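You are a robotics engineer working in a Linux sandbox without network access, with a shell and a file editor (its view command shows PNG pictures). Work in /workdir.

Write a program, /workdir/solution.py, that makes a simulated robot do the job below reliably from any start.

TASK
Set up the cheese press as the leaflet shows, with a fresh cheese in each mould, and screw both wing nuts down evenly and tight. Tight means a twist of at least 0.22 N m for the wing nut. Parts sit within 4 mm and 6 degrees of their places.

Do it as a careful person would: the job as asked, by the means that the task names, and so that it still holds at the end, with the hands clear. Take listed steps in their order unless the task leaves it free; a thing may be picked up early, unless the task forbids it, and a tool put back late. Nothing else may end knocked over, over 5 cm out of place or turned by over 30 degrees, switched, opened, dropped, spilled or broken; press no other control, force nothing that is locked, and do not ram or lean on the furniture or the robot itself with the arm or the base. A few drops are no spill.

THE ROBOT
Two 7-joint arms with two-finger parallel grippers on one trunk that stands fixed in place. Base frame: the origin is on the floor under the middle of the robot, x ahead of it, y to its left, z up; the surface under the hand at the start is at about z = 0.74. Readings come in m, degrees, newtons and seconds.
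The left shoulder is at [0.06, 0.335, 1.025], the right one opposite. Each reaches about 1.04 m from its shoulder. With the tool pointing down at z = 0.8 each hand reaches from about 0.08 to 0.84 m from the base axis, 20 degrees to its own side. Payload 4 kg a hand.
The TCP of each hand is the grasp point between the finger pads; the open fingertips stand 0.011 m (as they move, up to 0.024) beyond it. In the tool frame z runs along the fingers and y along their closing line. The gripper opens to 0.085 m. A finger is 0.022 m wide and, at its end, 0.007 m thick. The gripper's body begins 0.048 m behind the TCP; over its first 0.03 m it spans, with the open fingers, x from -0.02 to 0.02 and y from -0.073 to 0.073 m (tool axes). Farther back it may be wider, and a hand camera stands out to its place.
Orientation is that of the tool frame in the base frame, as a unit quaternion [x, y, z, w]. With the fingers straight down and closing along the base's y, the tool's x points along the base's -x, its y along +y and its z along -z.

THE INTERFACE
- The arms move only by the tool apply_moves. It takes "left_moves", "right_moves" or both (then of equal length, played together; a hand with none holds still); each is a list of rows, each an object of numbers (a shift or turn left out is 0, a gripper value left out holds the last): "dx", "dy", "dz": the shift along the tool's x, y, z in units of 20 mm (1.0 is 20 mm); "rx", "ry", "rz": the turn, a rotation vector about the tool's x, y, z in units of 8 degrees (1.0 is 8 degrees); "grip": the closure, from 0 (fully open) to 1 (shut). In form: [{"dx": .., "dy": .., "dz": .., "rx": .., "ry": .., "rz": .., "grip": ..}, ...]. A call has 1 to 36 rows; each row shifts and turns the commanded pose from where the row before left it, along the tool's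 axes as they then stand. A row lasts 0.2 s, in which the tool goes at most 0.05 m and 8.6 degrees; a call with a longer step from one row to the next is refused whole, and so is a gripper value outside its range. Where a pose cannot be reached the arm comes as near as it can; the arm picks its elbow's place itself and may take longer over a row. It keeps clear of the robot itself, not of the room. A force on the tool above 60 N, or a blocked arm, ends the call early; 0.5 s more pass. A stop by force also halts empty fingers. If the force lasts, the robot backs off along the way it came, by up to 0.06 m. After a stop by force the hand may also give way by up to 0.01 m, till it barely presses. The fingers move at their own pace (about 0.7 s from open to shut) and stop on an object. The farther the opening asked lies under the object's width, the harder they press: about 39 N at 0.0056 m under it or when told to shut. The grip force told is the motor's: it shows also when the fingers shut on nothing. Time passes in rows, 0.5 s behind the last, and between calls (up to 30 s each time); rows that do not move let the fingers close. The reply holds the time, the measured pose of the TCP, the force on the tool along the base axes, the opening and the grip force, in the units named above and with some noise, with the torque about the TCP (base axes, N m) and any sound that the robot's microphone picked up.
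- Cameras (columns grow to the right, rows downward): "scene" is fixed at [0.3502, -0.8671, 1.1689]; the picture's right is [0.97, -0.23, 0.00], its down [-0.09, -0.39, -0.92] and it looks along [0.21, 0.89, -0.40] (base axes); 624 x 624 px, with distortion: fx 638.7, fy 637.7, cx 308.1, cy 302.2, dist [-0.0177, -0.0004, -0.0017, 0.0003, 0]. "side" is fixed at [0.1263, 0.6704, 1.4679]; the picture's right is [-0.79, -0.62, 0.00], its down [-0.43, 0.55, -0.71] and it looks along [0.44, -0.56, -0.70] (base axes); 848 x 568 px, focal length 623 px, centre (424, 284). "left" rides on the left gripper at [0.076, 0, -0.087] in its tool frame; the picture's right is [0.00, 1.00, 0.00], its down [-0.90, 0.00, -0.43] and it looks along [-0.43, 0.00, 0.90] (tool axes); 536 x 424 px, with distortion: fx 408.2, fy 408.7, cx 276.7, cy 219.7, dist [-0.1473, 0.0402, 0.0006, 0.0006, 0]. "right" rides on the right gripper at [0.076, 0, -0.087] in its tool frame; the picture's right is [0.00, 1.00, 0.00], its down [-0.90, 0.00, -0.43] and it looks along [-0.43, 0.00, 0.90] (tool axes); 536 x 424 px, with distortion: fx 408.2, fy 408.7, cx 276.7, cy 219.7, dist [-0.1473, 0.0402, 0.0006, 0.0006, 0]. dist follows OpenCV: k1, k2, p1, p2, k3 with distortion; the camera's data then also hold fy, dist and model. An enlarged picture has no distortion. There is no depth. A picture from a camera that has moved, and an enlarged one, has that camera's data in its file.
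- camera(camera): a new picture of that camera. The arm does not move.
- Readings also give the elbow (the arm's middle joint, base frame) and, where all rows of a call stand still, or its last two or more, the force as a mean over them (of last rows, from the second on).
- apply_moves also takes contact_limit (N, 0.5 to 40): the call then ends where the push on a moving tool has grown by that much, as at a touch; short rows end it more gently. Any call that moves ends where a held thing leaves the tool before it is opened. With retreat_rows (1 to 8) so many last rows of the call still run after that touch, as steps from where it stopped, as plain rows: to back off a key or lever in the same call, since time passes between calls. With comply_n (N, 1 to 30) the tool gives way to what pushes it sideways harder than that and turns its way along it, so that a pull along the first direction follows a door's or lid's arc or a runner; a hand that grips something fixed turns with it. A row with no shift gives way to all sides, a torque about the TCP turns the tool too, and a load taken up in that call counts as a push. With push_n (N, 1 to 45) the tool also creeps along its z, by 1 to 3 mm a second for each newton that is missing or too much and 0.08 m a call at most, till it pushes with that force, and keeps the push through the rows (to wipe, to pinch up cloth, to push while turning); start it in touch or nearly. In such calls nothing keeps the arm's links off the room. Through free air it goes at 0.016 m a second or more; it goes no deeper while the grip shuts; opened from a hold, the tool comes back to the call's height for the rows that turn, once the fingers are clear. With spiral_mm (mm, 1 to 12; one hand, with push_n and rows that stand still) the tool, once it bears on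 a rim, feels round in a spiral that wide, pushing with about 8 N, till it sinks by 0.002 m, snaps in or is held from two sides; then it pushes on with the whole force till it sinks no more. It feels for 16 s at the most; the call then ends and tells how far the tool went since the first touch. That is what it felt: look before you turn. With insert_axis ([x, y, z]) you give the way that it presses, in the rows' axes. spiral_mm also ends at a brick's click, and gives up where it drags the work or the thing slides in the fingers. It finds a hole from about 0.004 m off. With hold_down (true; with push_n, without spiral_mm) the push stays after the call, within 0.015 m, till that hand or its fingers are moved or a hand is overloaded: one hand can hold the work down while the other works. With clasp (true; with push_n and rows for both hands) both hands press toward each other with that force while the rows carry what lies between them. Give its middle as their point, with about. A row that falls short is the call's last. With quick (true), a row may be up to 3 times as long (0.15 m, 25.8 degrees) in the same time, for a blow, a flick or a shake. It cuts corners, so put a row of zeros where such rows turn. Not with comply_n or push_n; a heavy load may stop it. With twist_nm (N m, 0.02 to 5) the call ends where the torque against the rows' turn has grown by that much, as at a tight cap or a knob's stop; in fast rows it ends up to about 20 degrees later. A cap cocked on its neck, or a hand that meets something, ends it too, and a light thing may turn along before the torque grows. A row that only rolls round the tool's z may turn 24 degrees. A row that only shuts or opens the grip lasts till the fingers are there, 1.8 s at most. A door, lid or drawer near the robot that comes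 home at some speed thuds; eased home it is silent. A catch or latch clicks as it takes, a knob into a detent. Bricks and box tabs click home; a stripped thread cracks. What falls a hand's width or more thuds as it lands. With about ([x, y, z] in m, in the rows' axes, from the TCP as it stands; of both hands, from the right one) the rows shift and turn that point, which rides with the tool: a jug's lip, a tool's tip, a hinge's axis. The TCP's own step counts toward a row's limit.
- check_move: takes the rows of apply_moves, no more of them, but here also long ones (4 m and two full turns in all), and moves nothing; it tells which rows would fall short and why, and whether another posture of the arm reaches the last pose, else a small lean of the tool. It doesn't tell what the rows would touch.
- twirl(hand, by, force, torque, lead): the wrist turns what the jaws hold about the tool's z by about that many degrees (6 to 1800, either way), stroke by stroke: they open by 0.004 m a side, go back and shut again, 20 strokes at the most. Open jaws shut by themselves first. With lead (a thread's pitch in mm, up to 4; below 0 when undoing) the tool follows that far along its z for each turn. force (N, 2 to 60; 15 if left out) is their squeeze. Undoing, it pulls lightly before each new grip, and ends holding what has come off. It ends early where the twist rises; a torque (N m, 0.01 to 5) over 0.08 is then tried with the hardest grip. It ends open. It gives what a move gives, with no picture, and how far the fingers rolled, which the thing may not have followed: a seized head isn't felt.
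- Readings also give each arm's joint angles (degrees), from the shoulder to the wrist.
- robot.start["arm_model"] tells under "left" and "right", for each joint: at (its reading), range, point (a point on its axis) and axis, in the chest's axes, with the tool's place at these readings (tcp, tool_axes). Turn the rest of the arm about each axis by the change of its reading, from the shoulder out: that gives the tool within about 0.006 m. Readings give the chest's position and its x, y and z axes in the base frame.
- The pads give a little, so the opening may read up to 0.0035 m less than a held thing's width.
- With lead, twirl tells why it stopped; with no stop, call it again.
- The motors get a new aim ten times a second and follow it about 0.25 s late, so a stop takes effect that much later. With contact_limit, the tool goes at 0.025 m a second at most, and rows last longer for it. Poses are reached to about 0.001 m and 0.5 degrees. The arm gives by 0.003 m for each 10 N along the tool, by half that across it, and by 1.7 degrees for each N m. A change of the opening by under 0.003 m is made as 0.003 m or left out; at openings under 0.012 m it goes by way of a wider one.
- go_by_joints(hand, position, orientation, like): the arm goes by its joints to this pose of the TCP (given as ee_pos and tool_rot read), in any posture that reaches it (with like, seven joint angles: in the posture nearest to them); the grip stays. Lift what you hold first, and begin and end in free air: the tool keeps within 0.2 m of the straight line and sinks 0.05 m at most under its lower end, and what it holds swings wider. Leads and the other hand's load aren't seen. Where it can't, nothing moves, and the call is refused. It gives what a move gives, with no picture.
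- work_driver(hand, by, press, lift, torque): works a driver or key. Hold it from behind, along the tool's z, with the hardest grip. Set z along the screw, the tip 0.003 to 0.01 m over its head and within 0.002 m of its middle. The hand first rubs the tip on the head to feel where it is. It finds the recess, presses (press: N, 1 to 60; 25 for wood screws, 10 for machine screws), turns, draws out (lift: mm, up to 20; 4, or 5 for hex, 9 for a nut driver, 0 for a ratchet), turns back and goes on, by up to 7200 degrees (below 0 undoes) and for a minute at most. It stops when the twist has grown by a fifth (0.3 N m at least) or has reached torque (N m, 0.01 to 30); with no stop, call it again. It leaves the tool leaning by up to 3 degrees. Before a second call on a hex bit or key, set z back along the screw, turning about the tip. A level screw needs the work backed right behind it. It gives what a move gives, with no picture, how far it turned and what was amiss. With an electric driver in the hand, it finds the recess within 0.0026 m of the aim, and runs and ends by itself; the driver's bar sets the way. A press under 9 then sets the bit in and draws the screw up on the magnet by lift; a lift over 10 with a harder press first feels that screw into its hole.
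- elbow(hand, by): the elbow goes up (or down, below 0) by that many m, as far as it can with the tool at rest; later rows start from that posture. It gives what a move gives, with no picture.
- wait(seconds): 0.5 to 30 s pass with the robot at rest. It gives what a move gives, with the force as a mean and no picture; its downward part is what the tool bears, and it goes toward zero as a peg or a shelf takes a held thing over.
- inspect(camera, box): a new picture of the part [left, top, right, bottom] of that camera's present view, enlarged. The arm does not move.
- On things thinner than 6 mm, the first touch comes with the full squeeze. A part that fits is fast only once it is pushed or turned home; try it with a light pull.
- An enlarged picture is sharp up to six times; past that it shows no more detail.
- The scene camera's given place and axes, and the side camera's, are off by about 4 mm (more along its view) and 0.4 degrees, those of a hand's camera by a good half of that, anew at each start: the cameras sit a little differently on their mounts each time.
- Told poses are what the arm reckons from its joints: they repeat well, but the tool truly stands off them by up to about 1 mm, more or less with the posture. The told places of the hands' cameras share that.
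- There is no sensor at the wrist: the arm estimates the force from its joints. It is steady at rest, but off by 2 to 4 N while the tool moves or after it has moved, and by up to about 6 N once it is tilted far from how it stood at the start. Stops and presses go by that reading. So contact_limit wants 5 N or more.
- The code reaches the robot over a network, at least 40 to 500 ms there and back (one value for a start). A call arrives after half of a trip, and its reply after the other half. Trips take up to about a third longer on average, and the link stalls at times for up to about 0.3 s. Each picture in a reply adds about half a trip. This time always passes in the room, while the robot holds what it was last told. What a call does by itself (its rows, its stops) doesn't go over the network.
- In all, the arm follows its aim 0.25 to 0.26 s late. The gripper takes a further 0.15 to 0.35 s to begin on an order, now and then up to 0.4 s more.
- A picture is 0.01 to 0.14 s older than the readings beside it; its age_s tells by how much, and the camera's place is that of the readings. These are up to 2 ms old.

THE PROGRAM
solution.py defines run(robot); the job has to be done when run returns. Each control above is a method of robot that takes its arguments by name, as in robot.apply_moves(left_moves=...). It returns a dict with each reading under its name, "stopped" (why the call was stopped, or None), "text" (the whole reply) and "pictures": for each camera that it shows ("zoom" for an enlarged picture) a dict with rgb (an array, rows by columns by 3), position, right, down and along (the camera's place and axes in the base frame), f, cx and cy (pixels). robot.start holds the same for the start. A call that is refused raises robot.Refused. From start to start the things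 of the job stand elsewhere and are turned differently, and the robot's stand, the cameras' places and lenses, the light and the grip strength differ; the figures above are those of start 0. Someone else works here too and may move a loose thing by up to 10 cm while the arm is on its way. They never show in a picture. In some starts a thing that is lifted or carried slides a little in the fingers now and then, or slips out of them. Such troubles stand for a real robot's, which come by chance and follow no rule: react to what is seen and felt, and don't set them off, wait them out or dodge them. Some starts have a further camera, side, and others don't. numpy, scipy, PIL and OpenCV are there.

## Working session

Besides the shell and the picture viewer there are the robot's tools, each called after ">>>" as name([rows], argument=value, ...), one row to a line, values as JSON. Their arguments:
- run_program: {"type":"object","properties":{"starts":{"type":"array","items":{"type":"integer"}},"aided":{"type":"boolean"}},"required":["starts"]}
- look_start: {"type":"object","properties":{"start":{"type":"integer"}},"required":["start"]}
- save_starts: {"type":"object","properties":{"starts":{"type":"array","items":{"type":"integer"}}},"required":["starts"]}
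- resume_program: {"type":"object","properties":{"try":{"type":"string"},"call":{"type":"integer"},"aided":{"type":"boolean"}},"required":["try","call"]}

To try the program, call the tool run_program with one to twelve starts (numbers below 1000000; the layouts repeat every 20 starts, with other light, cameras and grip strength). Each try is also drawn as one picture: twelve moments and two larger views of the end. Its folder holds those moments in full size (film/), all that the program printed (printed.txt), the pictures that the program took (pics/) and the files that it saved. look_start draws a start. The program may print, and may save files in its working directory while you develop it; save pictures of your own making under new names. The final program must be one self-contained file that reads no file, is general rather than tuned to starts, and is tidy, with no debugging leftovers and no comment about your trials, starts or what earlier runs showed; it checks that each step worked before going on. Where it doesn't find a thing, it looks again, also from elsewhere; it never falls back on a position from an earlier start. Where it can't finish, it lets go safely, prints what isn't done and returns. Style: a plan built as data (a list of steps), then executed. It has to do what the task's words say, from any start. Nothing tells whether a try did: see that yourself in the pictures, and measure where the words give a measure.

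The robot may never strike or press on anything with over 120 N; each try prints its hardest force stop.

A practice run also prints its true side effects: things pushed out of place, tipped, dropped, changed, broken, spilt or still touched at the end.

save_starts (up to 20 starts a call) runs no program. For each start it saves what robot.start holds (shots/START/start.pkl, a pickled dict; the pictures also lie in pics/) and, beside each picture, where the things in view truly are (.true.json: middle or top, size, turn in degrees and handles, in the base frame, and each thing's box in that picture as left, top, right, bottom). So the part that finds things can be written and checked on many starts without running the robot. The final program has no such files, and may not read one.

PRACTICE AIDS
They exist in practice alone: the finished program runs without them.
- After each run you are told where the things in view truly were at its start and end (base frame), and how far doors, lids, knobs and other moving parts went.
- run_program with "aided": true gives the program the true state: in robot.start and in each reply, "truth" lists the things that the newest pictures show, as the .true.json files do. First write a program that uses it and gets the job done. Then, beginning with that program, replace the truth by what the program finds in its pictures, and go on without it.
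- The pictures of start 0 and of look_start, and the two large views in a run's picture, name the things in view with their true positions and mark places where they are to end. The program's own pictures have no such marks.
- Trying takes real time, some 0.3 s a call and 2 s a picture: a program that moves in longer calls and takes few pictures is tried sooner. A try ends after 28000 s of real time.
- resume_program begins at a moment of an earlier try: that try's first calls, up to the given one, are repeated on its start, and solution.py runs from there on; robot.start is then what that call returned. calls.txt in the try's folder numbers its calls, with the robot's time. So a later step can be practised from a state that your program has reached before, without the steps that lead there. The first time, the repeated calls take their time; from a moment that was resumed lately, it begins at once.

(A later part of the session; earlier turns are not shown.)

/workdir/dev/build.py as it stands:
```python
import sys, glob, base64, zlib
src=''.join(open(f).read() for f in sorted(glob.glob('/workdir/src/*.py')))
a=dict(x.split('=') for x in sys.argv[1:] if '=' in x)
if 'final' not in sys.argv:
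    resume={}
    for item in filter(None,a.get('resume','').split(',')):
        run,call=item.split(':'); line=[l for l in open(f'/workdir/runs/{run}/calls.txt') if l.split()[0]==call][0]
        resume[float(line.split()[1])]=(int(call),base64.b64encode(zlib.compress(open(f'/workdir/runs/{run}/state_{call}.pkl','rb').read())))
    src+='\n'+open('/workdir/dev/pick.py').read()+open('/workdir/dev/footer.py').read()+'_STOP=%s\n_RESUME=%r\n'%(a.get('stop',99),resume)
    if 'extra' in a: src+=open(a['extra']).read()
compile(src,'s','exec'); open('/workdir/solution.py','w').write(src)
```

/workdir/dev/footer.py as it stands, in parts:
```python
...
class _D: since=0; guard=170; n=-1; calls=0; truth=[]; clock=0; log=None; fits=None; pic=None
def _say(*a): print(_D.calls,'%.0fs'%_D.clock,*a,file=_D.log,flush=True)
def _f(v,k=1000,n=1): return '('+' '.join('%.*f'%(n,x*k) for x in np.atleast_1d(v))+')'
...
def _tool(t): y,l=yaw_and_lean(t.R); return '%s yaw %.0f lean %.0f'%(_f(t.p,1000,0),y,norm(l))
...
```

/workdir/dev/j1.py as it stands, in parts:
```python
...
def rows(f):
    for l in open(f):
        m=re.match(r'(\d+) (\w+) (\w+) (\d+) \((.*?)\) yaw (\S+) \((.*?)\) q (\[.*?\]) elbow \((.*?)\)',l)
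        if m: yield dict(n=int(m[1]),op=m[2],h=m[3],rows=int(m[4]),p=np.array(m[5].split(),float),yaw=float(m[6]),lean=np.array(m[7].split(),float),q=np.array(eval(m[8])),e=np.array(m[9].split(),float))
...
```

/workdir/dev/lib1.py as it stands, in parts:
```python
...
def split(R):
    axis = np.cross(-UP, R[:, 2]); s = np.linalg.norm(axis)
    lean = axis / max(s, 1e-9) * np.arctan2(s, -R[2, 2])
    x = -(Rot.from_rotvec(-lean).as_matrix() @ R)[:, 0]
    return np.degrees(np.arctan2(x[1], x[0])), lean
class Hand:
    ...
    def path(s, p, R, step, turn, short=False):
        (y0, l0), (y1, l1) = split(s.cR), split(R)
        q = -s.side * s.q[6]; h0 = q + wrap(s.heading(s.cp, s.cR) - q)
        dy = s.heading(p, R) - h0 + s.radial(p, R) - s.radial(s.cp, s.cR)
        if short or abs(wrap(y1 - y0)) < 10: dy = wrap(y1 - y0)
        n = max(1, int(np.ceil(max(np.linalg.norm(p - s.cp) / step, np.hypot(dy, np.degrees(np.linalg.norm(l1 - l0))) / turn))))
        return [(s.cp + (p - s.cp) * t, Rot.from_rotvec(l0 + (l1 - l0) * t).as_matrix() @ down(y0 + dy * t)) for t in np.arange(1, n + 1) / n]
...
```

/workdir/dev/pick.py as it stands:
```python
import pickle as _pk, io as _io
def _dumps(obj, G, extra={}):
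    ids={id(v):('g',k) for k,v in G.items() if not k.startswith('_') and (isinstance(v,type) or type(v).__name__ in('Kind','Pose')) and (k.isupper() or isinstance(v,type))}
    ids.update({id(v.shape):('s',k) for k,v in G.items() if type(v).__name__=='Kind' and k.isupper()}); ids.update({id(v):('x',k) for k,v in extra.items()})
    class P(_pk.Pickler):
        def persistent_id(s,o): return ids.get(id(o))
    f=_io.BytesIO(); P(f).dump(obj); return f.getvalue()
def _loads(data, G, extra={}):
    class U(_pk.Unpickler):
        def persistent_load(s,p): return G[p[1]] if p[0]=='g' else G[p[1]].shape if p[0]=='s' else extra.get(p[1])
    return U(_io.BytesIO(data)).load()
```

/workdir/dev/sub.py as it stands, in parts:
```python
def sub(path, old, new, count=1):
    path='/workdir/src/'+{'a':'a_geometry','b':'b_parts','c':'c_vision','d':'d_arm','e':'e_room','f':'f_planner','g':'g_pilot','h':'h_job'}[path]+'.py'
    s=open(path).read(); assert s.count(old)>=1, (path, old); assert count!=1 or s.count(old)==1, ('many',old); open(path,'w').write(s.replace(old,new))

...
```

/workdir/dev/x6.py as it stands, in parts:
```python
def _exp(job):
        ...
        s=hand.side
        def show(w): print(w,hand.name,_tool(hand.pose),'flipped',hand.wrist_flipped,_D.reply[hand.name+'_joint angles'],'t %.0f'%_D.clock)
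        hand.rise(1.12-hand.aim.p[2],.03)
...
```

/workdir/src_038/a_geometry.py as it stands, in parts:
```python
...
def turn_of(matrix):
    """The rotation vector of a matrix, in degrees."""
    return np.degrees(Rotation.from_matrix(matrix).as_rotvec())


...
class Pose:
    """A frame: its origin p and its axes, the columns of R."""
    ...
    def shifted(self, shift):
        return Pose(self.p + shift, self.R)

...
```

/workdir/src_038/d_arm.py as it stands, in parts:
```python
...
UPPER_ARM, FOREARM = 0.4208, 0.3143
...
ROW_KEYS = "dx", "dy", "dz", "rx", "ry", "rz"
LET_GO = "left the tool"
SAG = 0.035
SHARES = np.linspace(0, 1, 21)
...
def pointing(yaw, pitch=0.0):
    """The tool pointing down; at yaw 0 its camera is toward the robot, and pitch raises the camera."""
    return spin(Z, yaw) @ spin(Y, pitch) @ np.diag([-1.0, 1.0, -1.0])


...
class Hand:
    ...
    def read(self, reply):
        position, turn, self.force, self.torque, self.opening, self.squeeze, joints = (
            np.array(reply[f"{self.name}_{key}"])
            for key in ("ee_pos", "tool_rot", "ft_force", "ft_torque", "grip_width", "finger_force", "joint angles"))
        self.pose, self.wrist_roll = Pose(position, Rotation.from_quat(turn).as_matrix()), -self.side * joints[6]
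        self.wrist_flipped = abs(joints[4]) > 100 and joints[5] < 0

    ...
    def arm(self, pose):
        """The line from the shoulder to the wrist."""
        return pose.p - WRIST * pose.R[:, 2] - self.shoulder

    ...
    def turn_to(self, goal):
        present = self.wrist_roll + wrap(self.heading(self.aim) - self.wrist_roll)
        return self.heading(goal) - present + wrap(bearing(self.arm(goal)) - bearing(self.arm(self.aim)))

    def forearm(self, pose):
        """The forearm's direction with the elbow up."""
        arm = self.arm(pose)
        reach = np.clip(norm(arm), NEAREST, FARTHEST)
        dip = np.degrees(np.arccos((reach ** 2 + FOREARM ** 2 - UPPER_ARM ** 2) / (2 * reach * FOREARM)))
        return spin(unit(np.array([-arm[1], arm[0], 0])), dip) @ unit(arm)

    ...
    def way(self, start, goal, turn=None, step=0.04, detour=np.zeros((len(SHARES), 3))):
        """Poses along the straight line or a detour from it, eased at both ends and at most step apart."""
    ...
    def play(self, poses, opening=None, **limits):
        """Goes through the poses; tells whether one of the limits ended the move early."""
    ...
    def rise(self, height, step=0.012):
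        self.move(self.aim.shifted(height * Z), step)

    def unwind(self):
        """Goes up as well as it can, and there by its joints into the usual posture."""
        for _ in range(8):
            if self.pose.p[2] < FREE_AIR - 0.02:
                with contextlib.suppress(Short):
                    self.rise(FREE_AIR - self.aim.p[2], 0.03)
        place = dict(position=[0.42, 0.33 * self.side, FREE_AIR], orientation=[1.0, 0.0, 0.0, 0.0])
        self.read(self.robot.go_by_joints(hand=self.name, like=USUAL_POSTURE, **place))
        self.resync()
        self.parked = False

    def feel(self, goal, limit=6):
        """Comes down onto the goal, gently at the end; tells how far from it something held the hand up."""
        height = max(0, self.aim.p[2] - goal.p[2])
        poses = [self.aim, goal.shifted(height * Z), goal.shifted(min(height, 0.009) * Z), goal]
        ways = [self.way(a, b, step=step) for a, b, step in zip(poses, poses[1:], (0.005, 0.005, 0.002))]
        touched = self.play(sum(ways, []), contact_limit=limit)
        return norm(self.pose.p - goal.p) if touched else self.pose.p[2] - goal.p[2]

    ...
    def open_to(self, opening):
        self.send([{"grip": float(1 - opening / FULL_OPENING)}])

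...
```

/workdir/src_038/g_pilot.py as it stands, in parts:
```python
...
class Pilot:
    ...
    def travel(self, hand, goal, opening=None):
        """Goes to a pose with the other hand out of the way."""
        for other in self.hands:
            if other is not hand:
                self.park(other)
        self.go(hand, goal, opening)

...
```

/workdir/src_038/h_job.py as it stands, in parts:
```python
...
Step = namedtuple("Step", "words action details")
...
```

```bash
cd /workdir; sed -n 278,300p runs/035_start56/log.txt | cut -c1-220; cat runs/035_start56/printed.txt; ls runs/035_start56; grep -n "^30[4-9] \|^310 " runs/035_start56/calls.txt | cut -c1-300
```

```text
293 608s    #82 check_hold wing nut q 0.78 seen 0.48 doubt 0.67 dist 115 moved (-0.2 -0.0 -0.6) (1.4 -0.7 0.4) err(0.3 -1.6 -0.3) dyaw 0.3 tilt 91.7/91
294 612s    feel off (0.1 -0.5 0.7) rot (-0.2 0.1 -0.2) F [ 2.  -1.7  1.9]
295 612s    #83 check_hold wing nut q 0.79 seen 0.48 doubt 0.54 dist 115 moved (0.1 0.1 0.3) (0.0 0.0 0.0) err(1.1 -0.9 0.1) dyaw -0.1 tilt 89.9/90
295 612s    #83 check_hold wing nut q 0.79 seen 0.48 doubt 0.67 dist 115 moved (0.2 0.3 0.6) (0.0 -0.1 0.1) err(1.2 -0.7 0.4) dyaw -0.1 tilt 90.0/90
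297 616s  pick wing nut left cost 12.1 (352 -6 762) yaw 60 lean 0 -> (332 3 766) yaw 60 lean 62 table
300 626s    #84 locate wing nut q 0.66 seen 0.67 doubt 0.31 dist 179 moved (-2.6 1.9 0.0) (-8.2 -14.0 0.1) err(0.3 0.0 0.0) dyaw -0.1 tilt 90.0/90
300 626s    #84 locate wing nut q 0.47 seen 0.45 doubt 0.26 dist 175 moved (-3.1 4.6 0.0) (0.0 0.0 6.2) err(0.8 2.3 -1.7) dyaw 6.0 tilt 119.5/90
301 631s    feel off (-1.6 0.3 -0.3) rot (0.1 0.2 -0.1) F [-1.   0.3 -0.3]
304 636s    held 0.0468 38.3
306 640s    #85 check_hold wing nut q 0.68 seen 0.60 doubt 0.62 dist 133 moved (-0.1 -0.5 -0.4) (-2.9 -4.7 12.3) err(-1.3 -0.9 0.2) dyaw -1.9 tilt 27.4/28
306 640s    #85 check_hold wing nut q 0.77 seen 0.62 doubt 0.70 dist 133 moved (-0.1 -0.8 -1.1) (-4.3 -6.6 13.9) err(-1.5 -1.1 -0.5) dyaw -0.2 tilt 27.3/28
307 644s    stop stopped in row 19 (left hand): the arm was blocked (hand on something outside) F [-2.1, 1.6, -1.1] Tz 0.04
307 644s    feel off (-2.6 -0.0 20.9) rot (-0.8 -1.2 -1.1) F [-2.1  1.6 -1.1]
308 644s    #86 check_hold wing nut q 0.77 seen 0.63 doubt 0.55 dist 134 moved (0.1 -0.0 0.0) (-0.1 -0.2 0.1) err(-1.5 -0.9 -1.0) dyaw 0.0 tilt 27.9/28
308 644s    #86 check_hold wing nut q 0.77 seen 0.64 doubt 0.67 dist 134 moved (0.1 0.0 0.2) (-0.1 -0.2 0.1) err(-1.4 -0.9 -0.8) dyaw 0.1 tilt 27.8/28
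308 644s TROUBLE Trouble the wing nut stays 21.7 mm above its place
311 652s    #87 check_hold wing nut q 0.74 seen 0.64 doubt 0.54 dist 134 moved (-0.0 -0.0 -0.0) (-0.2 0.2 -0.1) err(-0.5 -1.3 -1.1) dyaw -0.0 tilt 27.7/28
311 652s    #87 check_hold wing nut q 0.74 seen 0.64 doubt 0.68 dist 134 moved (-0.0 -0.0 -0.0) (-0.3 0.2 -0.1) err(-0.5 -1.3 -1.1) dyaw -0.0 tilt 27.6/28
312 657s    feel off (0.7 -0.3 -0.8) rot (-0.2 0.4 -0.0) F [-1.   2.7  1.5]
313 657s    #88 check_hold wing nut q 0.72 seen 0.64 doubt 0.54 dist 134 moved (0.2 0.2 0.6) (0.2 -0.6 0.2) err(-0.6 -1.3 0.3) dyaw 0.2 tilt 27.9/28
313 657s    #88 check_hold wing nut q 0.73 seen 0.64 doubt 0.67 dist 134 moved (0.4 0.5 1.1) (0.2 -1.1 0.5) err(-0.5 -1.0 0.8) dyaw 0.5 tilt 27.9/28
315 660s  pick wing nut left cost 0.1 (356 50 766) yaw 90 lean 0 -> (529 116 921) yaw -140 lean 0 fine
317 664s    #89 locate wing nut q 0.75 seen 0.65 doubt 0.15 dist 178 moved (-0.2 4.6 0.0) (0.0 0.0 2.2) err(-0.4 0.5 0.5) dyaw 0.4 tilt 0.0/0
fit the left follower: the follower stays 3.6 mm above its place
fit the left follower: the follower stays 5.5 mm above its place
fit the left wing nut: the wing nut stays 21.7 mm above its place
twist at the nuts: 0.24 N m, 0.25 N m
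twist at the nuts: 0.62 N m, 0.56 N m
The press is set up and both wing nuts are tight.
calls.txt
choose_297.pkl
film
film.png
fits.pkl
log.txt
pics
printed.txt
solution.py
state_115.pkl
state_131.pkl
state_145.pkl
state_171.pkl
state_191.pkl
state_210.pkl
state_227.pkl
state_242.pkl
state_257.pkl
state_28.pkl
state_285.pkl
state_331.pkl
state_391.pkl
state_451.pkl
state_46.pkl
state_513.pkl
state_584.pkl
state_585.pkl
state_64.pkl
state_83.pkl
state_99.pkl
304:304 635.8 s apply_moves
305:305 639.5 s apply_moves
306:306 639.7 s camera
307:307 644.5 s apply_moves
308:308 644.7 s camera
309:309 646.7 s apply_moves
310:310 652.1 s apply_moves
```

```bash
cd /workdir; ls runs/035_start56/film | head -30; ls runs/035_start56/pics | sed -n 165,185p; ls shots/16/pics; python - <<'E'
import json
for t in json.load(open('/workdir/shots/16/pics/000_scene.true.json'))['things'] if isinstance(json.load(open('/workdir/shots/16/pics/000_scene.true.json')),dict) else json.load(open('/workdir/shots/16/pics/000_scene.true.json')): print(t['name'],t['centre'],t.get('yaw'))
E
```

```text
00_0s.png
01_43s.png
02_115s.png
03_173s.png
04_247s.png
05_353s.png
06_438s.png
07_613s.png
08_850s.png
09_1048s.png
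10_1234s.png
11_1423s.png
309_right.json
309_right.png
315_right.json
315_right.png
319_right.json
319_right.png
326_right.json
326_right.png
332_right.json
332_right.png
335_right.json
335_right.png
340_left.json
340_left.png
346_left.json
346_left.png
348_left.json
348_left.png
352_left.json
352_left.png
354_left.json
000_left.json
000_left.png
000_left.true.json
000_right.json
000_right.png
000_right.true.json
000_scene.json
000_scene.png
000_scene.true.json
000_side.json
000_side.png
000_side.true.json
cheese press base [0.519, 0.002, 0.819] -95.0
whey pan [0.359, 0.103, 0.75] -89.0
draining board [0.37, -0.09, 0.758] -90.0
cheese mould [0.318, 0.291, 0.765] -81.0
fresh cheese [0.47, 0.414, 0.762] -119.0
follower [0.614, 0.239, 0.755] -121.0
pusher block [0.447, -0.229, 0.755] -144.0
washer [0.547, -0.22, 0.759] -67.0
cheese mould [0.366, 0.379, 0.765] 105.0
fresh cheese [0.41, 0.269, 0.762] -101.0
follower [0.589, 0.354, 0.755] -21.0
pusher block [0.459, -0.386, 0.755] -151.0
washer [0.566, -0.266, 0.759] -67.0
crossbar [0.658, -0.305, 0.75] 88.0
wing nut [0.379, -0.456, 0.749] -125.0
wing nut [0.682, -0.125, 0.749] -51.0
```

View /workdir/runs/035_start56/film.png

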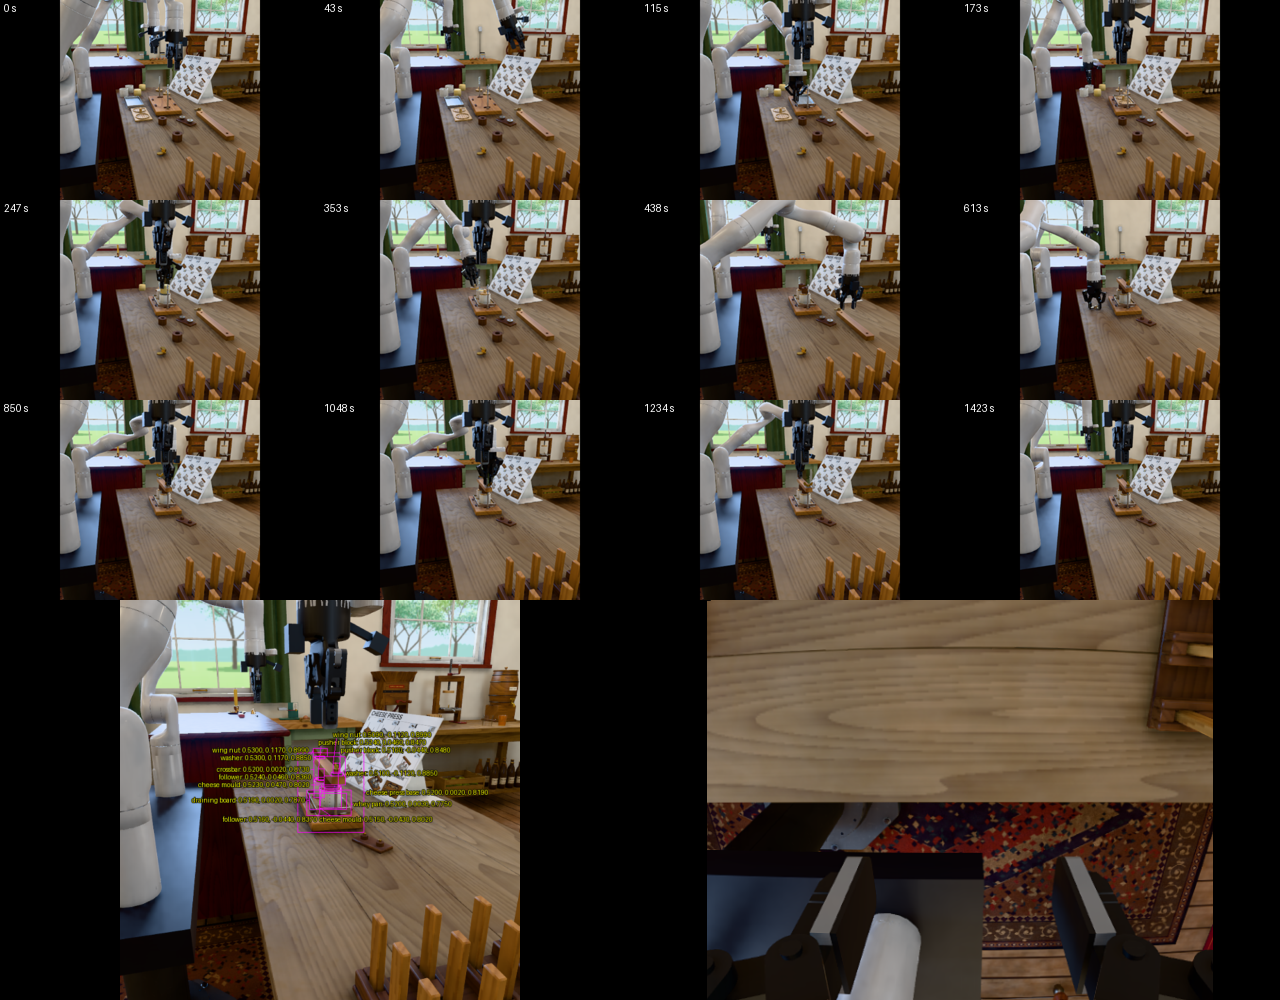

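```bash
cd /workdir; cat dev/sub.py
cat > /tmp/ed1.py <<'E'
import sys; sys.path.insert(0,'/workdir/dev')
from sub import *
sub('d','''        position, turn, self.force, self.torque, self.opening, self.squeeze, joints = (
            np.array(reply[f"{self.name}_{key}"])
            for key in ("ee_pos", "tool_rot", "ft_force", "ft_torque", "grip_width", "finger_force", "joint angles"))
''','''        position, turn, self.force, self.torque, self.opening, self.squeeze, self.elbow, joints = (
            np.array(reply[f"{self.name}_{key}"]) for key in READINGS)
''')
sub('d','''LET_GO = "left the tool"
''','''READINGS = "ee_pos", "tool_rot", "ft_force", "ft_torque", "grip_width", "finger_force", "elbow", "joint angles"
LET_GO = "left the tool"
''')
sub('d','''    def unwind(self):''','''    def lift_elbow(self):
        """Raises the elbow if it has sunk to one side, where it could meet the furniture."""
        top = self.shoulder + self.arm(self.pose) - FOREARM * self.forearm(self.pose)
        if top[2] - self.elbow[2] > 0.04:
            self.read(self.robot.elbow(hand=self.name, by=float(top[2] - self.elbow[2])))

    def unwind(self):''')
E
python /tmp/ed1.py
cat > dev/x7.py <<'E'
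def _exp(job):
    job.room.sides=(-.6,.6); P=job.pilot
    for hand in job.hands: hand.rise(1.12-hand.aim.p[2],.03)
    for hand in job.hands:
        s=hand.side
        def show(w):
            top=hand.shoulder+hand.arm(hand.pose)-FOREARM*hand.forearm(hand.pose)
            _say(w,hand.name,_tool(hand.pose),'off',_f(hand.pose.p-hand.aim.p),_f(turn_of(hand.pose.R@hand.aim.R.T),1),'elbow',_f(hand.elbow,1000,0),'top %.0f'%(top[2]*1000),_D.reply[hand.name+'_joint angles'],'open %.4f'%hand.opening)
        def lift():
            c=_D.calls; hand.lift_elbow()
            if _D.calls>c: show('  lifted'); _say(_D.reply['text'][:160].replace('\n',' '))
        def go(goal,n=99,lifting=False):
            poses=hand.way(hand.aim,goal,hand.turn_to(goal))
            for i in range(0,len(poses),n):
                hand.play(poses[i:i+n]); show(' part')
                if lifting: lift()
        P.travel(hand,Pose((.42,.2*s,1.1),pointing(180))); hand.open_to(.03); show('start'); lift()
        hand.play([hand.aim]*3); show('still')
        go(Pose((.43,.05*s,1.0),pointing(119*s))); lift()
        try:
            go(Pose((.40,.0,1.0),pointing(90*s,62)),4); lift()
            hand.feel(hand.aim.shifted(-.05*Z)); show('down'); hand.play([hand.aim]*10); show('still')
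            hand.rise(.05); go(Pose((.43,.05*s,1.0),pointing(119*s)),4); lift()
            go(Pose((.40,.0,1.0),pointing(90*s,62)),4,True)
            hand.feel(hand.aim.shifted(-.05*Z)); show('down'); hand.rise(.05)
            go(Pose((.72,.2*s,1.0),pointing(180)),4,True)
        except Trouble as e: _say('TROUBLE',e); hand.unwind()
PLAN=[Step('x',_exp,[])]
E
python dev/build.py extra=dev/x7.py
```

```text
def sub(path, old, new, count=1):
    path='/workdir/src/'+{'a':'a_geometry','b':'b_parts','c':'c_vision','d':'d_arm','e':'e_room','f':'f_planner','g':'g_pilot','h':'h_job'}[path]+'.py'
    s=open(path).read(); assert s.count(old)>=1, (path, old); assert count!=1 or s.count(old)==1, ('many',old); open(path,'w').write(s.replace(old,new))

def between(f,start,end,new):
    f='/workdir/src/'+[n for n in __import__('os').listdir('/workdir/src') if n.startswith(f+'_')][0]; a=open(f).read(); i=a.index(start); j=a.index(end,i); open(f,'w').write(a[:i]+new+a[j:])
```

>>> run_program(starts=[73,60], aided=true)

```text
start 73: the program ran to its end; ended at 107 s after 50 calls; force stops 0; side effects: none; picture: runs/039_start73/film.png
truly, at the start (base frame, m): cheese press base middle [0.615, 0.049, 0.819], turned -90.0 degrees; whey pan middle [0.447, 0.128, 0.75], turned -88.0 degrees; draining board middle [0.447, -0.106, 0.758], turned -96.0 degrees; cheese mould middle [0.736, 0.399, 0.765], turned -167.0 degrees; fresh cheese middle [0.544, 0.279, 0.762], turned 57.0 degrees; follower middle [0.655, 0.289, 0.755], turned 101.0 degrees; pusher block middle [0.452, -0.409, 0.755], turned 58.0 degrees; washer middle [0.57, -0.188, 0.759], turned -75.0 degrees; cheese mould middle [0.465, 0.371, 0.765], turned 175.0 degrees; fresh cheese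 middle [0.761, 0.192, 0.762], turned -80.0 degrees; follower middle [0.571, 0.425, 0.755], turned 126.0 degrees; pusher block middle [0.671, -0.139, 0.755], turned 56.0 degrees; washer middle [0.583, -0.236, 0.759], turned -75.0 degrees; crossbar middle [0.753, -0.042, 0.75], turned -91.0 degrees; wing nut middle [0.493, -0.314, 0.749], turned -98.0 degrees; wing nut middle [0.7, -0.261, 0.749], turned -33.0 degrees
truly, at the end (base frame, m): cheese press base middle [0.615, 0.049, 0.819], turned -90.0 degrees; whey pan middle [0.447, 0.128, 0.75], turned -88.0 degrees; draining board middle [0.447, -0.106, 0.758], turned -96.0 degrees; cheese mould middle [0.736, 0.399, 0.765], turned -167.0 degrees; fresh cheese middle [0.544, 0.279, 0.762], turned 57.0 degrees; follower middle [0.655, 0.289, 0.755], turned 101.0 degrees; pusher block middle [0.452, -0.409, 0.755], turned 58.0 degrees; washer middle [0.57, -0.188, 0.759], turned -75.0 degrees; cheese mould middle [0.465, 0.371, 0.765], turned 175.0 degrees; fresh cheese middle [0.761, 0.192, 0.762], turned -80.0 degrees; follower middle [0.571, 0.425, 0.755], turned 126.0 degrees; pusher block middle [0.671, -0.139, 0.755], turned 56.0 degrees; washer middle [0.583, -0.236, 0.759], turned -75.0 degrees; crossbar middle [0.753, -0.042, 0.75], turned -91.0 degrees; wing nut middle [0.493, -0.314, 0.749], turned -98.0 degrees; wing nut middle [0.7, -0.261, 0.749], turned -33.0 degrees
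The press is set up and both wing nuts are tight.

start 60: the program ran to its end; ended at 108 s after 51 calls; force stops 0; side effects: none; picture: runs/039_start60/film.png
truly, at the start (base frame, m): cheese press base middle [0.609, 0.029, 0.819], turned -89.0 degrees; whey pan middle [0.471, 0.118, 0.75], turned -93.0 degrees; draining board middle [0.448, -0.094, 0.758], turned -96.0 degrees; cheese mould middle [0.457, 0.278, 0.765], turned -74.0 degrees; fresh cheese middle [0.504, 0.411, 0.762], turned -9.0 degrees; follower middle [0.749, 0.202, 0.755], turned -89.0 degrees; pusher block middle [0.7, -0.249, 0.755], turned 70.0 degrees; washer middle [0.609, -0.221, 0.759], turned -87.0 degrees; cheese mould middle [0.598, 0.394, 0.765], turned -21.0 degrees; fresh cheese middle [0.583, 0.232, 0.762], turned -120.0 degrees; follower middle [0.429, 0.428, 0.755], turned 78.0 degrees; pusher block middle [0.534, -0.27, 0.755], turned -80.0 degrees; washer middle [0.611, -0.271, 0.759], turned -87.0 degrees; crossbar middle [0.751, -0.016, 0.75], turned 90.0 degrees; wing nut middle [0.715, -0.353, 0.749], turned 65.0 degrees; wing nut middle [0.536, -0.405, 0.749], turned 165.0 degrees
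truly, at the end (base frame, m): cheese press base middle [0.609, 0.029, 0.819], turned -89.0 degrees; whey pan middle [0.471, 0.118, 0.75], turned -93.0 degrees; draining board middle [0.448, -0.094, 0.758], turned -96.0 degrees; cheese mould middle [0.457, 0.278, 0.765], turned -74.0 degrees; fresh cheese middle [0.504, 0.411, 0.762], turned -9.0 degrees; follower middle [0.749, 0.202, 0.755], turned -89.0 degrees; pusher block middle [0.7, -0.249, 0.755], turned 70.0 degrees; washer middle [0.609, -0.221, 0.759], turned -87.0 degrees; cheese mould middle [0.598, 0.394, 0.765], turned -21.0 degrees; fresh cheese middle [0.583, 0.232, 0.762], turned -120.0 degrees; follower middle [0.429, 0.428, 0.755], turned 78.0 degrees; pusher block middle [0.534, -0.27, 0.755], turned -80.0 degrees; washer middle [0.611, -0.271, 0.759], turned -87.0 degrees; crossbar middle [0.751, -0.016, 0.75], turned 90.0 degrees; wing nut middle [0.715, -0.353, 0.749], turned 65.0 degrees; wing nut middle [0.536, -0.405, 0.749], turned 165.0 degrees
The press is set up and both wing nuts are tight.
```

```bash
cd /workdir; cut -c1-200 runs/039_start73/log.txt; echo; grep -v "part" runs/039_start60/log.txt | cut -c1-190 | grep -v clock
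```

```text
5 17s start left (420 200 1100) yaw -180 lean 0 off (-0.1 0.1 -0.0) (0.0 0.2 0.1) elbow (135 328 1439) top 1439 [6.0, 10.4, -16.9, 85.4, 3.0, 84.7, -22.9] open 0.0304
6 19s still left (420 200 1100) yaw -180 lean 0 off (-0.1 0.1 0.1) (0.0 0.1 0.1) elbow (134 328 1439) top 1439 [6.0, 10.4, -16.9, 85.4, 3.0, 84.7, -22.9] open 0.0304
7 21s  part left (430 50 1000) yaw 119 lean 0 off (-0.2 -0.2 0.2) (0.0 0.1 0.1) elbow (241 283 1402) top 1410 [16.5, 26.8, -31.6, 84.6, 14.2, 72.7, 11.3] open 0.0304
8 23s  part left (420 32 1001) yaw 109 lean 22 off (0.3 0.0 0.7) (0.1 -0.2 -0.1) elbow (215 349 1416) top 1427 [-4.3, 22.3, -43.1, 98.4, -3.0, 52.2, 38.0] open 0.0304
9 24s  part left (408 13 1001) yaw 97 lean 47 off (0.1 0.1 0.9) (-0.1 -0.1 0.0) elbow (250 455 1379) top 1426 [-30.9, 33.5, -66.3, 113.4, -21.4, 30.7, 74.1] open 0.0304
10 25s  part left (400 0 1001) yaw 90 lean 62 off (-0.3 0.2 0.6) (-0.1 0.1 -0.1) elbow (315 544 1282) top 1408 [-38.2, 53.1, -78.1, 121.1, -20.5, 16.2, 90.1] open 0.0304
11 29s   lifted left (399 0 1000) yaw 90 lean 62 off (-0.6 0.2 0.3) (0.0 0.2 -0.0) elbow (241 356 1404) top 1408 [-6.3, 26.0, -20.4, 122.0, -77.4, 53.2, 140.0] open 0.0304
11 29s clock: 28.8 left_ee_pos: [0.3993, 0.0003, 1.0005] left_tool_rot: [0.607, -0.606, 0.363, 0.366] left_ft_force: [-2.9, -2.7, -1.1] left_ft_torque: [0.24, -0.36, 0
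12 33s    feel off (-0.3 0.7 0.3) rot (-0.0 0.3 0.0) F [-1.7 -3.6 -2. ]
12 33s down left (400 1 950) yaw 90 lean 62 off (-0.3 0.7 0.3) (-0.0 0.3 0.0) elbow (289 360 1377) top 1384 [-6.0, 33.5, -20.5, 124.5, -82.8, 50.0, 151.7] open 0.0304
13 35s still left (400 1 951) yaw 90 lean 62 off (-0.0 0.4 0.4) (0.0 0.2 -0.0) elbow (288 360 1377) top 1384 [-5.9, 33.5, -20.5, 124.5, -82.8, 50.0, 151.6] open 0.0304
15 39s  part left (410 18 1001) yaw 100 lean 40 off (-0.2 0.2 0.3) (0.1 0.0 0.1) elbow (175 300 1429) top 1428 [17.1, 16.3, -0.6, 111.3, -51.5, 51.5, 95.2] open 0.0304
16 40s  part left (423 38 1000) yaw 112 lean 16 off (0.1 0.5 0.1) (-0.1 -0.2 0.2) elbow (160 244 1424) top 1424 [43.0, 18.0, 17.6, 96.5, -22.2, 60.7, 51.4] open 0.0304
17 41s  part left (430 50 1000) yaw 119 lean 0 off (0.3 0.2 0.2) (0.1 -0.0 0.1) elbow (172 199 1409) top 1410 [51.5, 23.8, 21.6, 86.1, -9.0, 71.8, 32.1] open 0.0304
18 43s  part left (420 33 1000) yaw 109 lean 22 off (0.5 0.3 0.0) (0.1 -0.3 -0.1) elbow (160 260 1427) top 1427 [37.6, 16.7, 13.9, 100.1, -28.2, 57.4, 60.9] open 0.0304
19 44s  part left (407 12 1000) yaw 97 lean 46 off (-0.3 -0.2 0.3) (0.2 -0.0 -0.0) elbow (189 317 1425) top 1426 [8.4, 18.0, -8.3, 114.5, -59.1, 50.6, 107.5] open 0.0304
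20 45s  part left (401 0 1000) yaw 90 lean 62 off (0.5 0.4 0.1) (-0.0 0.2 -0.1) elbow (243 361 1402) top 1408 [-7.8, 26.5, -22.4, 121.9, -77.1, 52.3, 139.9] open 0.0304
21 50s    feel off (-0.1 0.0 -0.3) rot (-0.1 0.2 -0.0) F [-3.5 -4.6  0.2]
21 50s down left (400 0 950) yaw 90 lean 62 off (-0.1 0.0 -0.3) (-0.1 0.2 -0.0) elbow (291 365 1375) top 1383 [-7.1, 34.0, -22.2, 124.4, -82.6, 48.9, 151.7] open 0.0304
23 53s  part left (474 47 1000) yaw 111 lean 47 off (-0.4 -0.0 0.0) (0.1 0.0 -0.0) elbow (232 300 1408) top 1408 [11.8, 24.5, 6.0, 104.8, -59.4, 62.1, 97.7] open 0.0304
24 54s  part left (560 100 1000) yaw 135 lean 31 off (0.4 0.2 -0.4) (-0.0 0.1 -0.0) elbow (271 269 1384) top 1385 [17.7, 31.2, 16.1, 82.1, -41.9, 71.3, 56.4] open 0.0304
25 56s  part left (645 154 1000) yaw 159 lean 15 off (-0.2 0.5 -0.2) (-0.1 0.0 -0.0) elbow (332 231 1330) top 1337 [21.3, 43.1, 27.7, 55.8, -33.3, 85.3, 23.7] open 0.0304
26 57s  part left (720 200 1000) yaw 180 lean 1 off (-0.4 0.0 0.2) (-0.1 0.1 -0.1) elbow (412 236 1235) top 1238 [16.1, 59.5, 34.0, 19.2, -30.2, 103.4, -5.2] open 0.0304
29 65s start right (420 -200 1100) yaw 180 lean 0 off (-0.2 -0.1 -0.4) (-0.1 -0.1 -0.0) elbow (145 -351 1436) top 1440 [-9.5, 12.5, -37.1, 85.2, 7.6, 84.8, -27.7] open 0.0300
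30 66s still right (420 -200 1100) yaw 180 lean 0 off (-0.2 -0.1 -0.3) (-0.1 -0.1 -0.0) elbow (145 -351 1436) top 1440 [-9.5, 12.5, -37.1, 85.2, 7.6, 84.8, -27.7] open 0.0300
31 69s  part right (429 -50 1000) yaw -119 lean 0 off (-0.7 0.2 -0.2) (0.2 0.1 0.0) elbow (270 -310 1389) top 1410 [7.5, 30.7, -47.5, 84.5, 22.7, 74.8, 4.1] open 0.0300
32 71s  part right (419 -33 1000) yaw -109 lean 22 off (-0.1 -0.3 -0.1) (0.1 0.1 -0.2) elbow (253 -393 1394) top 1427 [-15.5, 29.6, -62.9, 98.3, 12.1, 52.6, 24.2] open 0.0300
33 72s  part right (407 -13 1000) yaw -97 lean 46 off (-0.4 -0.4 0.0) (-0.1 0.2 0.0) elbow (290 -503 1332) top 1425 [-34.9, 44.0, -80.2, 113.1, 8.8, 29.1, 45.9] open 0.0300
34 73s  part right (400 -0 1000) yaw -90 lean 62 off (0.1 -0.1 -0.4) (-0.0 -0.1 -0.1) elbow (334 -565 1242) top 1408 [-38.9, 59.8, -84.7, 121.2, 14.2, 14.9, 56.9] open 0.0300
35 78s   lifted right (400 -0 1000) yaw -90 lean 62 off (-0.0 0.0 0.0) (-0.0 -0.1 -0.1) elbow (242 -359 1403) top 1408 [-7.3, 26.3, -21.9, 122.2, -77.6, 52.3, 140.6] open 0.0300
35 78s clock: 78.1 left_ee_pos: [0.3795, 0.4401, 1.0594] left_tool_rot: [1.0, -0.002, 0.002, 0.001] left_ft_force: [-1.2, -0.6, 0.6] left_ft_torque: [0.23, -0.19, 0.05
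36 82s    feel off (-0.3 -0.5 0.8) rot (-0.0 -0.1 -0.1) F [ 1.6  0.4 -0.3]
36 82s down right (400 -0 951) yaw -90 lean 62 off (-0.3 -0.5 0.8) (-0.0 -0.1 -0.1) elbow (289 -364 1376) top 1384 [-6.9, 33.7, -21.9, 124.7, -83.1, 49.0, 152.2] open 0.0300
37 85s still right (400 -0 951) yaw -90 lean 62 off (-0.2 -0.4 0.8) (0.0 -0.1 0.0) elbow (289 -364 1376) top 1384 [-6.9, 33.6, -21.9, 124.7, -83.1, 49.0, 152.2] open 0.0300
39 88s  part right (410 -18 1000) yaw -100 lean 40 off (-0.0 -0.6 -0.4) (-0.1 0.0 0.2) elbow (177 -303 1428) top 1428 [15.6, 16.6, -2.3, 111.1, -51.1, 51.2, 95.3] open 0.0300
40 89s  part right (422 -37 1000) yaw -112 lean 16 off (-0.3 0.4 0.3) (0.1 0.0 0.2) elbow (163 -246 1424) top 1424 [41.7, 18.2, 16.0, 96.0, -21.7, 61.1, 51.3] open 0.0300
41 90s  part right (430 -50 1001) yaw -119 lean 0 off (0.4 -0.1 0.5) (-0.0 -0.1 -0.1) elbow (173 -202 1409) top 1410 [50.6, 23.7, 20.1, 86.0, -8.2, 71.8, 31.4] open 0.0300
42 92s  part right (419 -33 1000) yaw -109 lean 22 off (-0.2 -0.4 0.1) (-0.1 -0.1 -0.2) elbow (161 -262 1428) top 1427 [36.5, 16.7, 12.5, 100.1, -27.7, 57.2, 60.1] open 0.0300
43 93s  part right (408 -13 1000) yaw -97 lean 46 off (0.1 -0.6 0.2) (-0.1 0.1 0.1) elbow (190 -320 1425) top 1425 [6.8, 18.3, -10.1, 114.3, -58.5, 50.3, 107.2] open 0.0300
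44 95s  part right (400 0 999) yaw -90 lean 62 off (-0.3 0.2 -0.5) (0.2 0.1 -0.0) elbow (245 -367 1401) top 1408 [-9.4, 27.0, -24.7, 122.1, -77.0, 51.1, 140.1] open 0.0300
45 99s    feel off (0.3 -0.4 -0.3) rot (0.0 0.1 -0.0) F [-0.8  0.9  0.2]
45 99s down right (400 -0 950) yaw -90 lean 62 off (0.3 -0.4 -0.3) (0.0 0.1 -0.0) elbow (293 -372 1373) top 1383 [-8.8, 34.5, -24.5, 124.5, -82.4, 47.6, 151.8] open 0.0300
47 102s  part right (475 -48 1000) yaw -111 lean 48 off (0.2 -0.9 -0.0) (-0.0 0.2 -0.1) elbow (233 -304 1407) top 1407 [10.4, 24.6, 4.4, 104.8, -59.1, 61.7, 97.5] open 0.0300
48 103s  part right (560 -100 1000) yaw -135 lean 31 off (0.3 0.1 -0.3) (-0.1 0.1 0.0) elbow (270 -272 1385) top 1386 [17.0, 31.0, 14.7, 82.2, -41.2, 70.7, 55.8] open 0.0300
49 105s  part right (645 -153 1001) yaw -159 lean 14 off (-0.2 0.3 0.6) (-0.0 -0.0 0.1) elbow (332 -236 1332) top 1337 [20.2, 42.8, 24.8, 55.6, -31.1, 84.8, 22.5] open 0.0300
50 106s  part right (720 -200 1001) yaw -180 lean 1 off (0.3 -0.1 0.5) (0.0 0.1 0.1) elbow (414 -239 1233) top 1238 [15.4, 59.8, 31.4, 17.7, -27.9, 104.0, -6.0] open 0.0300
50 106s DONE 0 x cpu 1

5 17s start left (420 200 1100) yaw -180 lean 0 off (0.3 0.1 0.1) (-0.1 0.1 0.1) elbow (127 308 1440) top 1439 [22.3, 9.6, 3.4, 85.9, -0.7, 84.6, -19.0] open 0.0296
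6 18s still left (420 200 1100) yaw -180 lean 0 off (0.3 0.1 0.1) (-0.1 0.1 0.1) elbow (127 308 1440) top 1439 [22.3, 9.6, 3.4, 85.9, -0.7, 84.6, -19.0] open 0.0296
11 28s   lifted left (400 0 1000) yaw 90 lean 62 off (0.1 0.2 0.2) (0.1 0.1 0.0) elbow (241 356 1404) top 1409 [-6.3, 26.0, -20.5, 121.9, -77.4, 53.0, 139.9] open 0.0296
12 32s    feel off (0.6 0.4 0.4) rot (-0.0 0.1 -0.1) F [0.4 1.6 3.3]
12 32s down left (401 0 951) yaw 90 lean 62 off (0.6 0.4 0.4) (-0.0 0.1 -0.1) elbow (288 359 1377) top 1384 [-5.9, 33.5, -20.6, 124.4, -82.8, 49.7, 151.5] open 0.0296
13 35s still left (401 0 951) yaw 90 lean 62 off (0.5 0.4 0.4) (-0.0 0.1 -0.0) elbow (288 359 1377) top 1384 [-5.9, 33.4, -20.6, 124.3, -82.8, 49.7, 151.5] open 0.0296
21 49s    feel off (0.3 0.7 0.5) rot (-0.1 0.2 0.1) F [1.3 4.  2.5]
21 49s down left (400 1 951) yaw 90 lean 62 off (0.3 0.7 0.5) (-0.1 0.2 0.1) elbow (290 366 1376) top 1384 [-7.6, 33.9, -22.8, 124.5, -82.7, 48.4, 151.6] open 0.0296
29 66s start right (421 -200 1100) yaw -180 lean 0 off (0.6 0.3 0.1) (0.1 0.0 0.0) elbow (160 -375 1431) top 1439 [-20.1, 15.8, -52.9, 84.6, 12.5, 85.8, -32.7] open 0.0300
30 67s still right (421 -200 1100) yaw -180 lean 0 off (0.4 0.2 0.0) (0.1 0.0 0.0) elbow (160 -375 1431) top 1439 [-20.1, 15.8, -52.9, 84.6, 12.5, 85.8, -32.7] open 0.0300
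32 72s   lifted right (430 -50 1000) yaw -119 lean 0 off (-0.0 0.1 0.3) (0.2 -0.1 -0.1) elbow (232 -277 1405) top 1411 [19.1, 25.8, -27.1, 84.9, 12.0, 72.0, 13.3] open 0.0300
36 79s   lifted right (400 -0 1000) yaw -90 lean 62 off (-0.0 -0.3 0.4) (-0.0 0.2 -0.0) elbow (240 -352 1405) top 1408 [-5.0, 25.8, -18.7, 122.0, -77.9, 53.9, 140.3] open 0.0300
37 83s    feel off (0.4 -0.2 0.5) rot (-0.0 0.1 0.1) F [ 0.2  3.2 -0.4]
37 83s down right (400 -0 951) yaw -90 lean 62 off (0.4 -0.2 0.5) (-0.0 0.1 0.1) elbow (288 -354 1378) top 1384 [-4.7, 33.2, -18.8, 124.5, -83.2, 50.8, 151.8] open 0.0300
38 86s still right (400 -0 951) yaw -90 lean 62 off (0.3 -0.2 0.4) (-0.0 0.1 0.1) elbow (287 -354 1378) top 1384 [-4.7, 33.2, -18.8, 124.5, -83.2, 50.8, 151.8] open 0.0300
46 100s    feel off (0.5 -0.6 0.2) rot (0.0 0.2 -0.1) F [-0.2  3.2 -0.3]
46 100s down right (400 -0 950) yaw -90 lean 62 off (0.5 -0.6 0.2) (0.0 0.2 -0.1) elbow (290 -362 1376) top 1383 [-6.5, 33.7, -21.2, 124.6, -83.2, 49.4, 152.0] open 0.0300
51 108s DONE 0 x cpu 1
```

```bash
cd /workdir; python - <<'E'
import pickle,sys,glob,numpy as np
s=pickle.load(open('shots/16/start.pkl','rb'))
m=s['arm_model']['left']; print([j['range'] for j in (m['joints'] if 'joints' in m else m) if isinstance(j,dict)] if not isinstance(m,str) else m)
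sys.path.insert(0,'dev'); from j1 import *
R=[(f.split('/')[1],r) for f in glob.glob('runs/038*/joints.txt') for r in rows(f)]
for s,r in R:
    if r['q'][5]<15 or abs(r['q'][6])>160 or abs(r['q'][4])>120: print(s,r['n'],r['h'],r['p'],r['yaw'],r['lean'],r['q'])
E
```

```text
[]
038_start66 275 right [379.  -6. 824.] -90.0 [32. -0.] [ -7.3  45.4 -49.1 122.   28.3   9.1  35.8]
038_start66 277 right [380.  -6. 766.] -89.0 [31. -0.] [  1.   50.  -37.6 122.5  30.8   0.5  35.8]
038_start66 278 right [380.  -6. 766.] -89.0 [31. -0.] [  1.1  50.  -37.6 122.6  30.8   0.4  35.8]
038_start66 279 right [380.  -6. 795.] -89.0 [31. -0.] [ -2.2  46.9 -42.8 122.1  29.8   5.4  35.2]
038_start66 302 right [380.  -6. 824.] -90.0 [32. -0.] [ -5.5  43.9 -46.2 122.   13.6   8.3  49.7]
038_start66 304 right [380.  -6. 767.] -89.0 [31.  0.] [  0.3  50.3 -38.2 122.4  16.5   0.9  50.8]
038_start66 305 right [380.  -6. 767.] -89.0 [31.  0.] [  0.3  50.3 -38.2 122.3  16.5   0.9  50.8]
038_start66 306 right [381.  -6. 797.] -89.0 [31.  0.] [ -2.1  46.5 -42.  121.9  15.5   5.6  49.8]
038_start45 324 left [406.   2. 824.] 90.0 [-62.  -0.] [-32.6  79.9 -64.9 123.1  80.5   1.6  14.9]
038_start45 326 left [402.   2. 767.] 100.0 [-59. -19.] [ -7.6  70.5 -27.2 135.4  43.4 -53.4  46.7]
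038_start45 327 left [402.   2. 767.] 100.0 [-59. -19.] [ -7.7  70.5 -27.2 135.5  43.4 -53.4  46.7]
038_start45 328 left [401.   3. 797.] 103.0 [-57. -16.] [ -9.4  62.7 -31.5 135.9  42.4 -44.3  37.6]
038_start64 1 left [ 476.  264. 1090.] 0.0 [-0. -0.] [-15.4  17.9 -34.1  80.1   9.9  84.8 161.4]
038_start64 2 left [ 476.  264. 1090.] 0.0 [-0. -0.] [-15.4  17.9 -34.1  80.1   9.9  84.8 161.4]
038_start64 4 left [ 476.  264. 1090.] 0.0 [-0. -0.] [-15.4  17.9 -34.1  80.1   9.9  84.8 161.4]
038_start73 284 left [429.   3. 824.] 90.0 [-62.   0.] [-34.2  85.1 -70.9 118.8  67.6  10.5  29.4]
038_start73 289 left [456.  55. 825.] 110.0 [-61. -12.] [-39.   76.7 -60.6 124.4  48.8  -5.7  35.6]
038_start73 291 left [456.  55. 766.] 110.0 [-61. -12.] [-36.2  81.9 -52.7 122.2  56.4 -10.9  34.6]
038_start73 292 left [456.  55. 766.] 110.0 [-61. -12.] [-36.2  81.9 -52.7 122.2  56.3 -10.9  34.6]
038_start73 293 left [456.  55. 796.] 110.0 [-61. -12.] [-37.   78.2 -55.7 123.8  54.6  -9.4  32.6]
038_start60 332 right [405.  -3. 824.] -90.0 [62. -0.] [-151.3  -57.  -147.2  124.1  -98.1   88.3  172.2]
038_start60 334 right [408.  -3. 766.] -81.0 [59. 16.] [-150.8  -67.5 -145.5  107.8  -89.9   92.9  165.1]
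038_start60 335 right [408.  -3. 766.] -81.0 [59. 16.] [-150.8  -67.5 -145.5  107.8  -89.9   92.8  165.1]
038_start60 336 right [407.  -3. 795.] -81.0 [59. 16.] [-149.8  -63.7 -143.6  109.2  -88.2   93.8  162.9]
038_start63 246 right [ 803. -138.  822.] -167.0 [ 11. -49.] [ 32.   56.8  29.1  89.5  44.  -19.9 -62.2]
038_start63 248 right [ 804. -137.  762.] -166.0 [ 12. -49.] [ 34.1  65.   33.4  88.5  36.6 -26.1 -60.2]
038_start63 249 right [ 804. -138.  762.] -166.0 [ 12. -49.] [ 34.   65.   33.4  88.7  36.5 -26.4 -60. ]
038_start63 250 right [ 804. -138.  762.] -166.0 [ 12. -49.] [ 34.   65.   33.4  88.7  36.5 -26.4 -60.1]
038_start63 251 right [ 804. -138.  798.] -166.0 [ 12. -49.] [ 32.6  60.1  30.8  89.2  40.9 -22.9 -60.8]
038_start63 273 right [ 739. -193.  820.] -164.0 [ 13. -48.] [ 20.4  49.7  16.9 105.2  28.2 -27.9 -31.3]
038_start63 275 right [ 740. -192.  762.] -164.0 [ 13. -48.] [ 21.4  57.7  18.2 104.2  23.1 -34.3 -28.7]
038_start63 276 right [ 740. -193.  762.] -165.0 [ 14. -48.] [ 21.2  57.7  18.1 104.3  23.1 -34.6 -28.7]
038_start63 277 right [ 740. -193.  762.] -165.0 [ 14. -48.] [ 21.2  57.7  18.1 104.3  23.1 -34.6 -28.7]
038_start63 278 right [ 739. -192.  797.] -165.0 [ 13. -48.] [ 20.3  52.8  16.8 105.   25.6 -30.7 -29.3]
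038_start49 302 right [355.  -3. 769.] -89.0 [22. -0.] [ 11.8  44.4 -33.9 121.7  42.2   8.2  14.6]
038_start49 303 right [355.  -3. 770.] -89.0 [22. -0.] [ 11.8  44.4 -34.  121.7  42.2   8.2  14.6]
038_start49 304 right [355.  -3. 800.] -89.0 [22. -0.] [  7.   41.9 -41.1 120.8  39.6  14.3  16.2]
038_start62 286 right [331.  97. 824.] -90.0 [62.  0.] [-14.5  85.  -68.9 130.  -15.  -25.4 104.2]
038_start62 288 right [331.  97. 767.] -88.0 [61.  1.] [-14.5  92.3 -63.9 126.7  -9.8 -24.3 108.6]
038_start62 289 right [330.  97. 766.] -87.0 [61.  2.] [-14.6  92.3 -63.6 126.3  -9.6 -23.5 108.8]
038_start62 290 right [330.  98. 796.] -87.0 [61.  2.] [-14.2  87.3 -65.7 127.8 -12.1 -23.  106.1]
```

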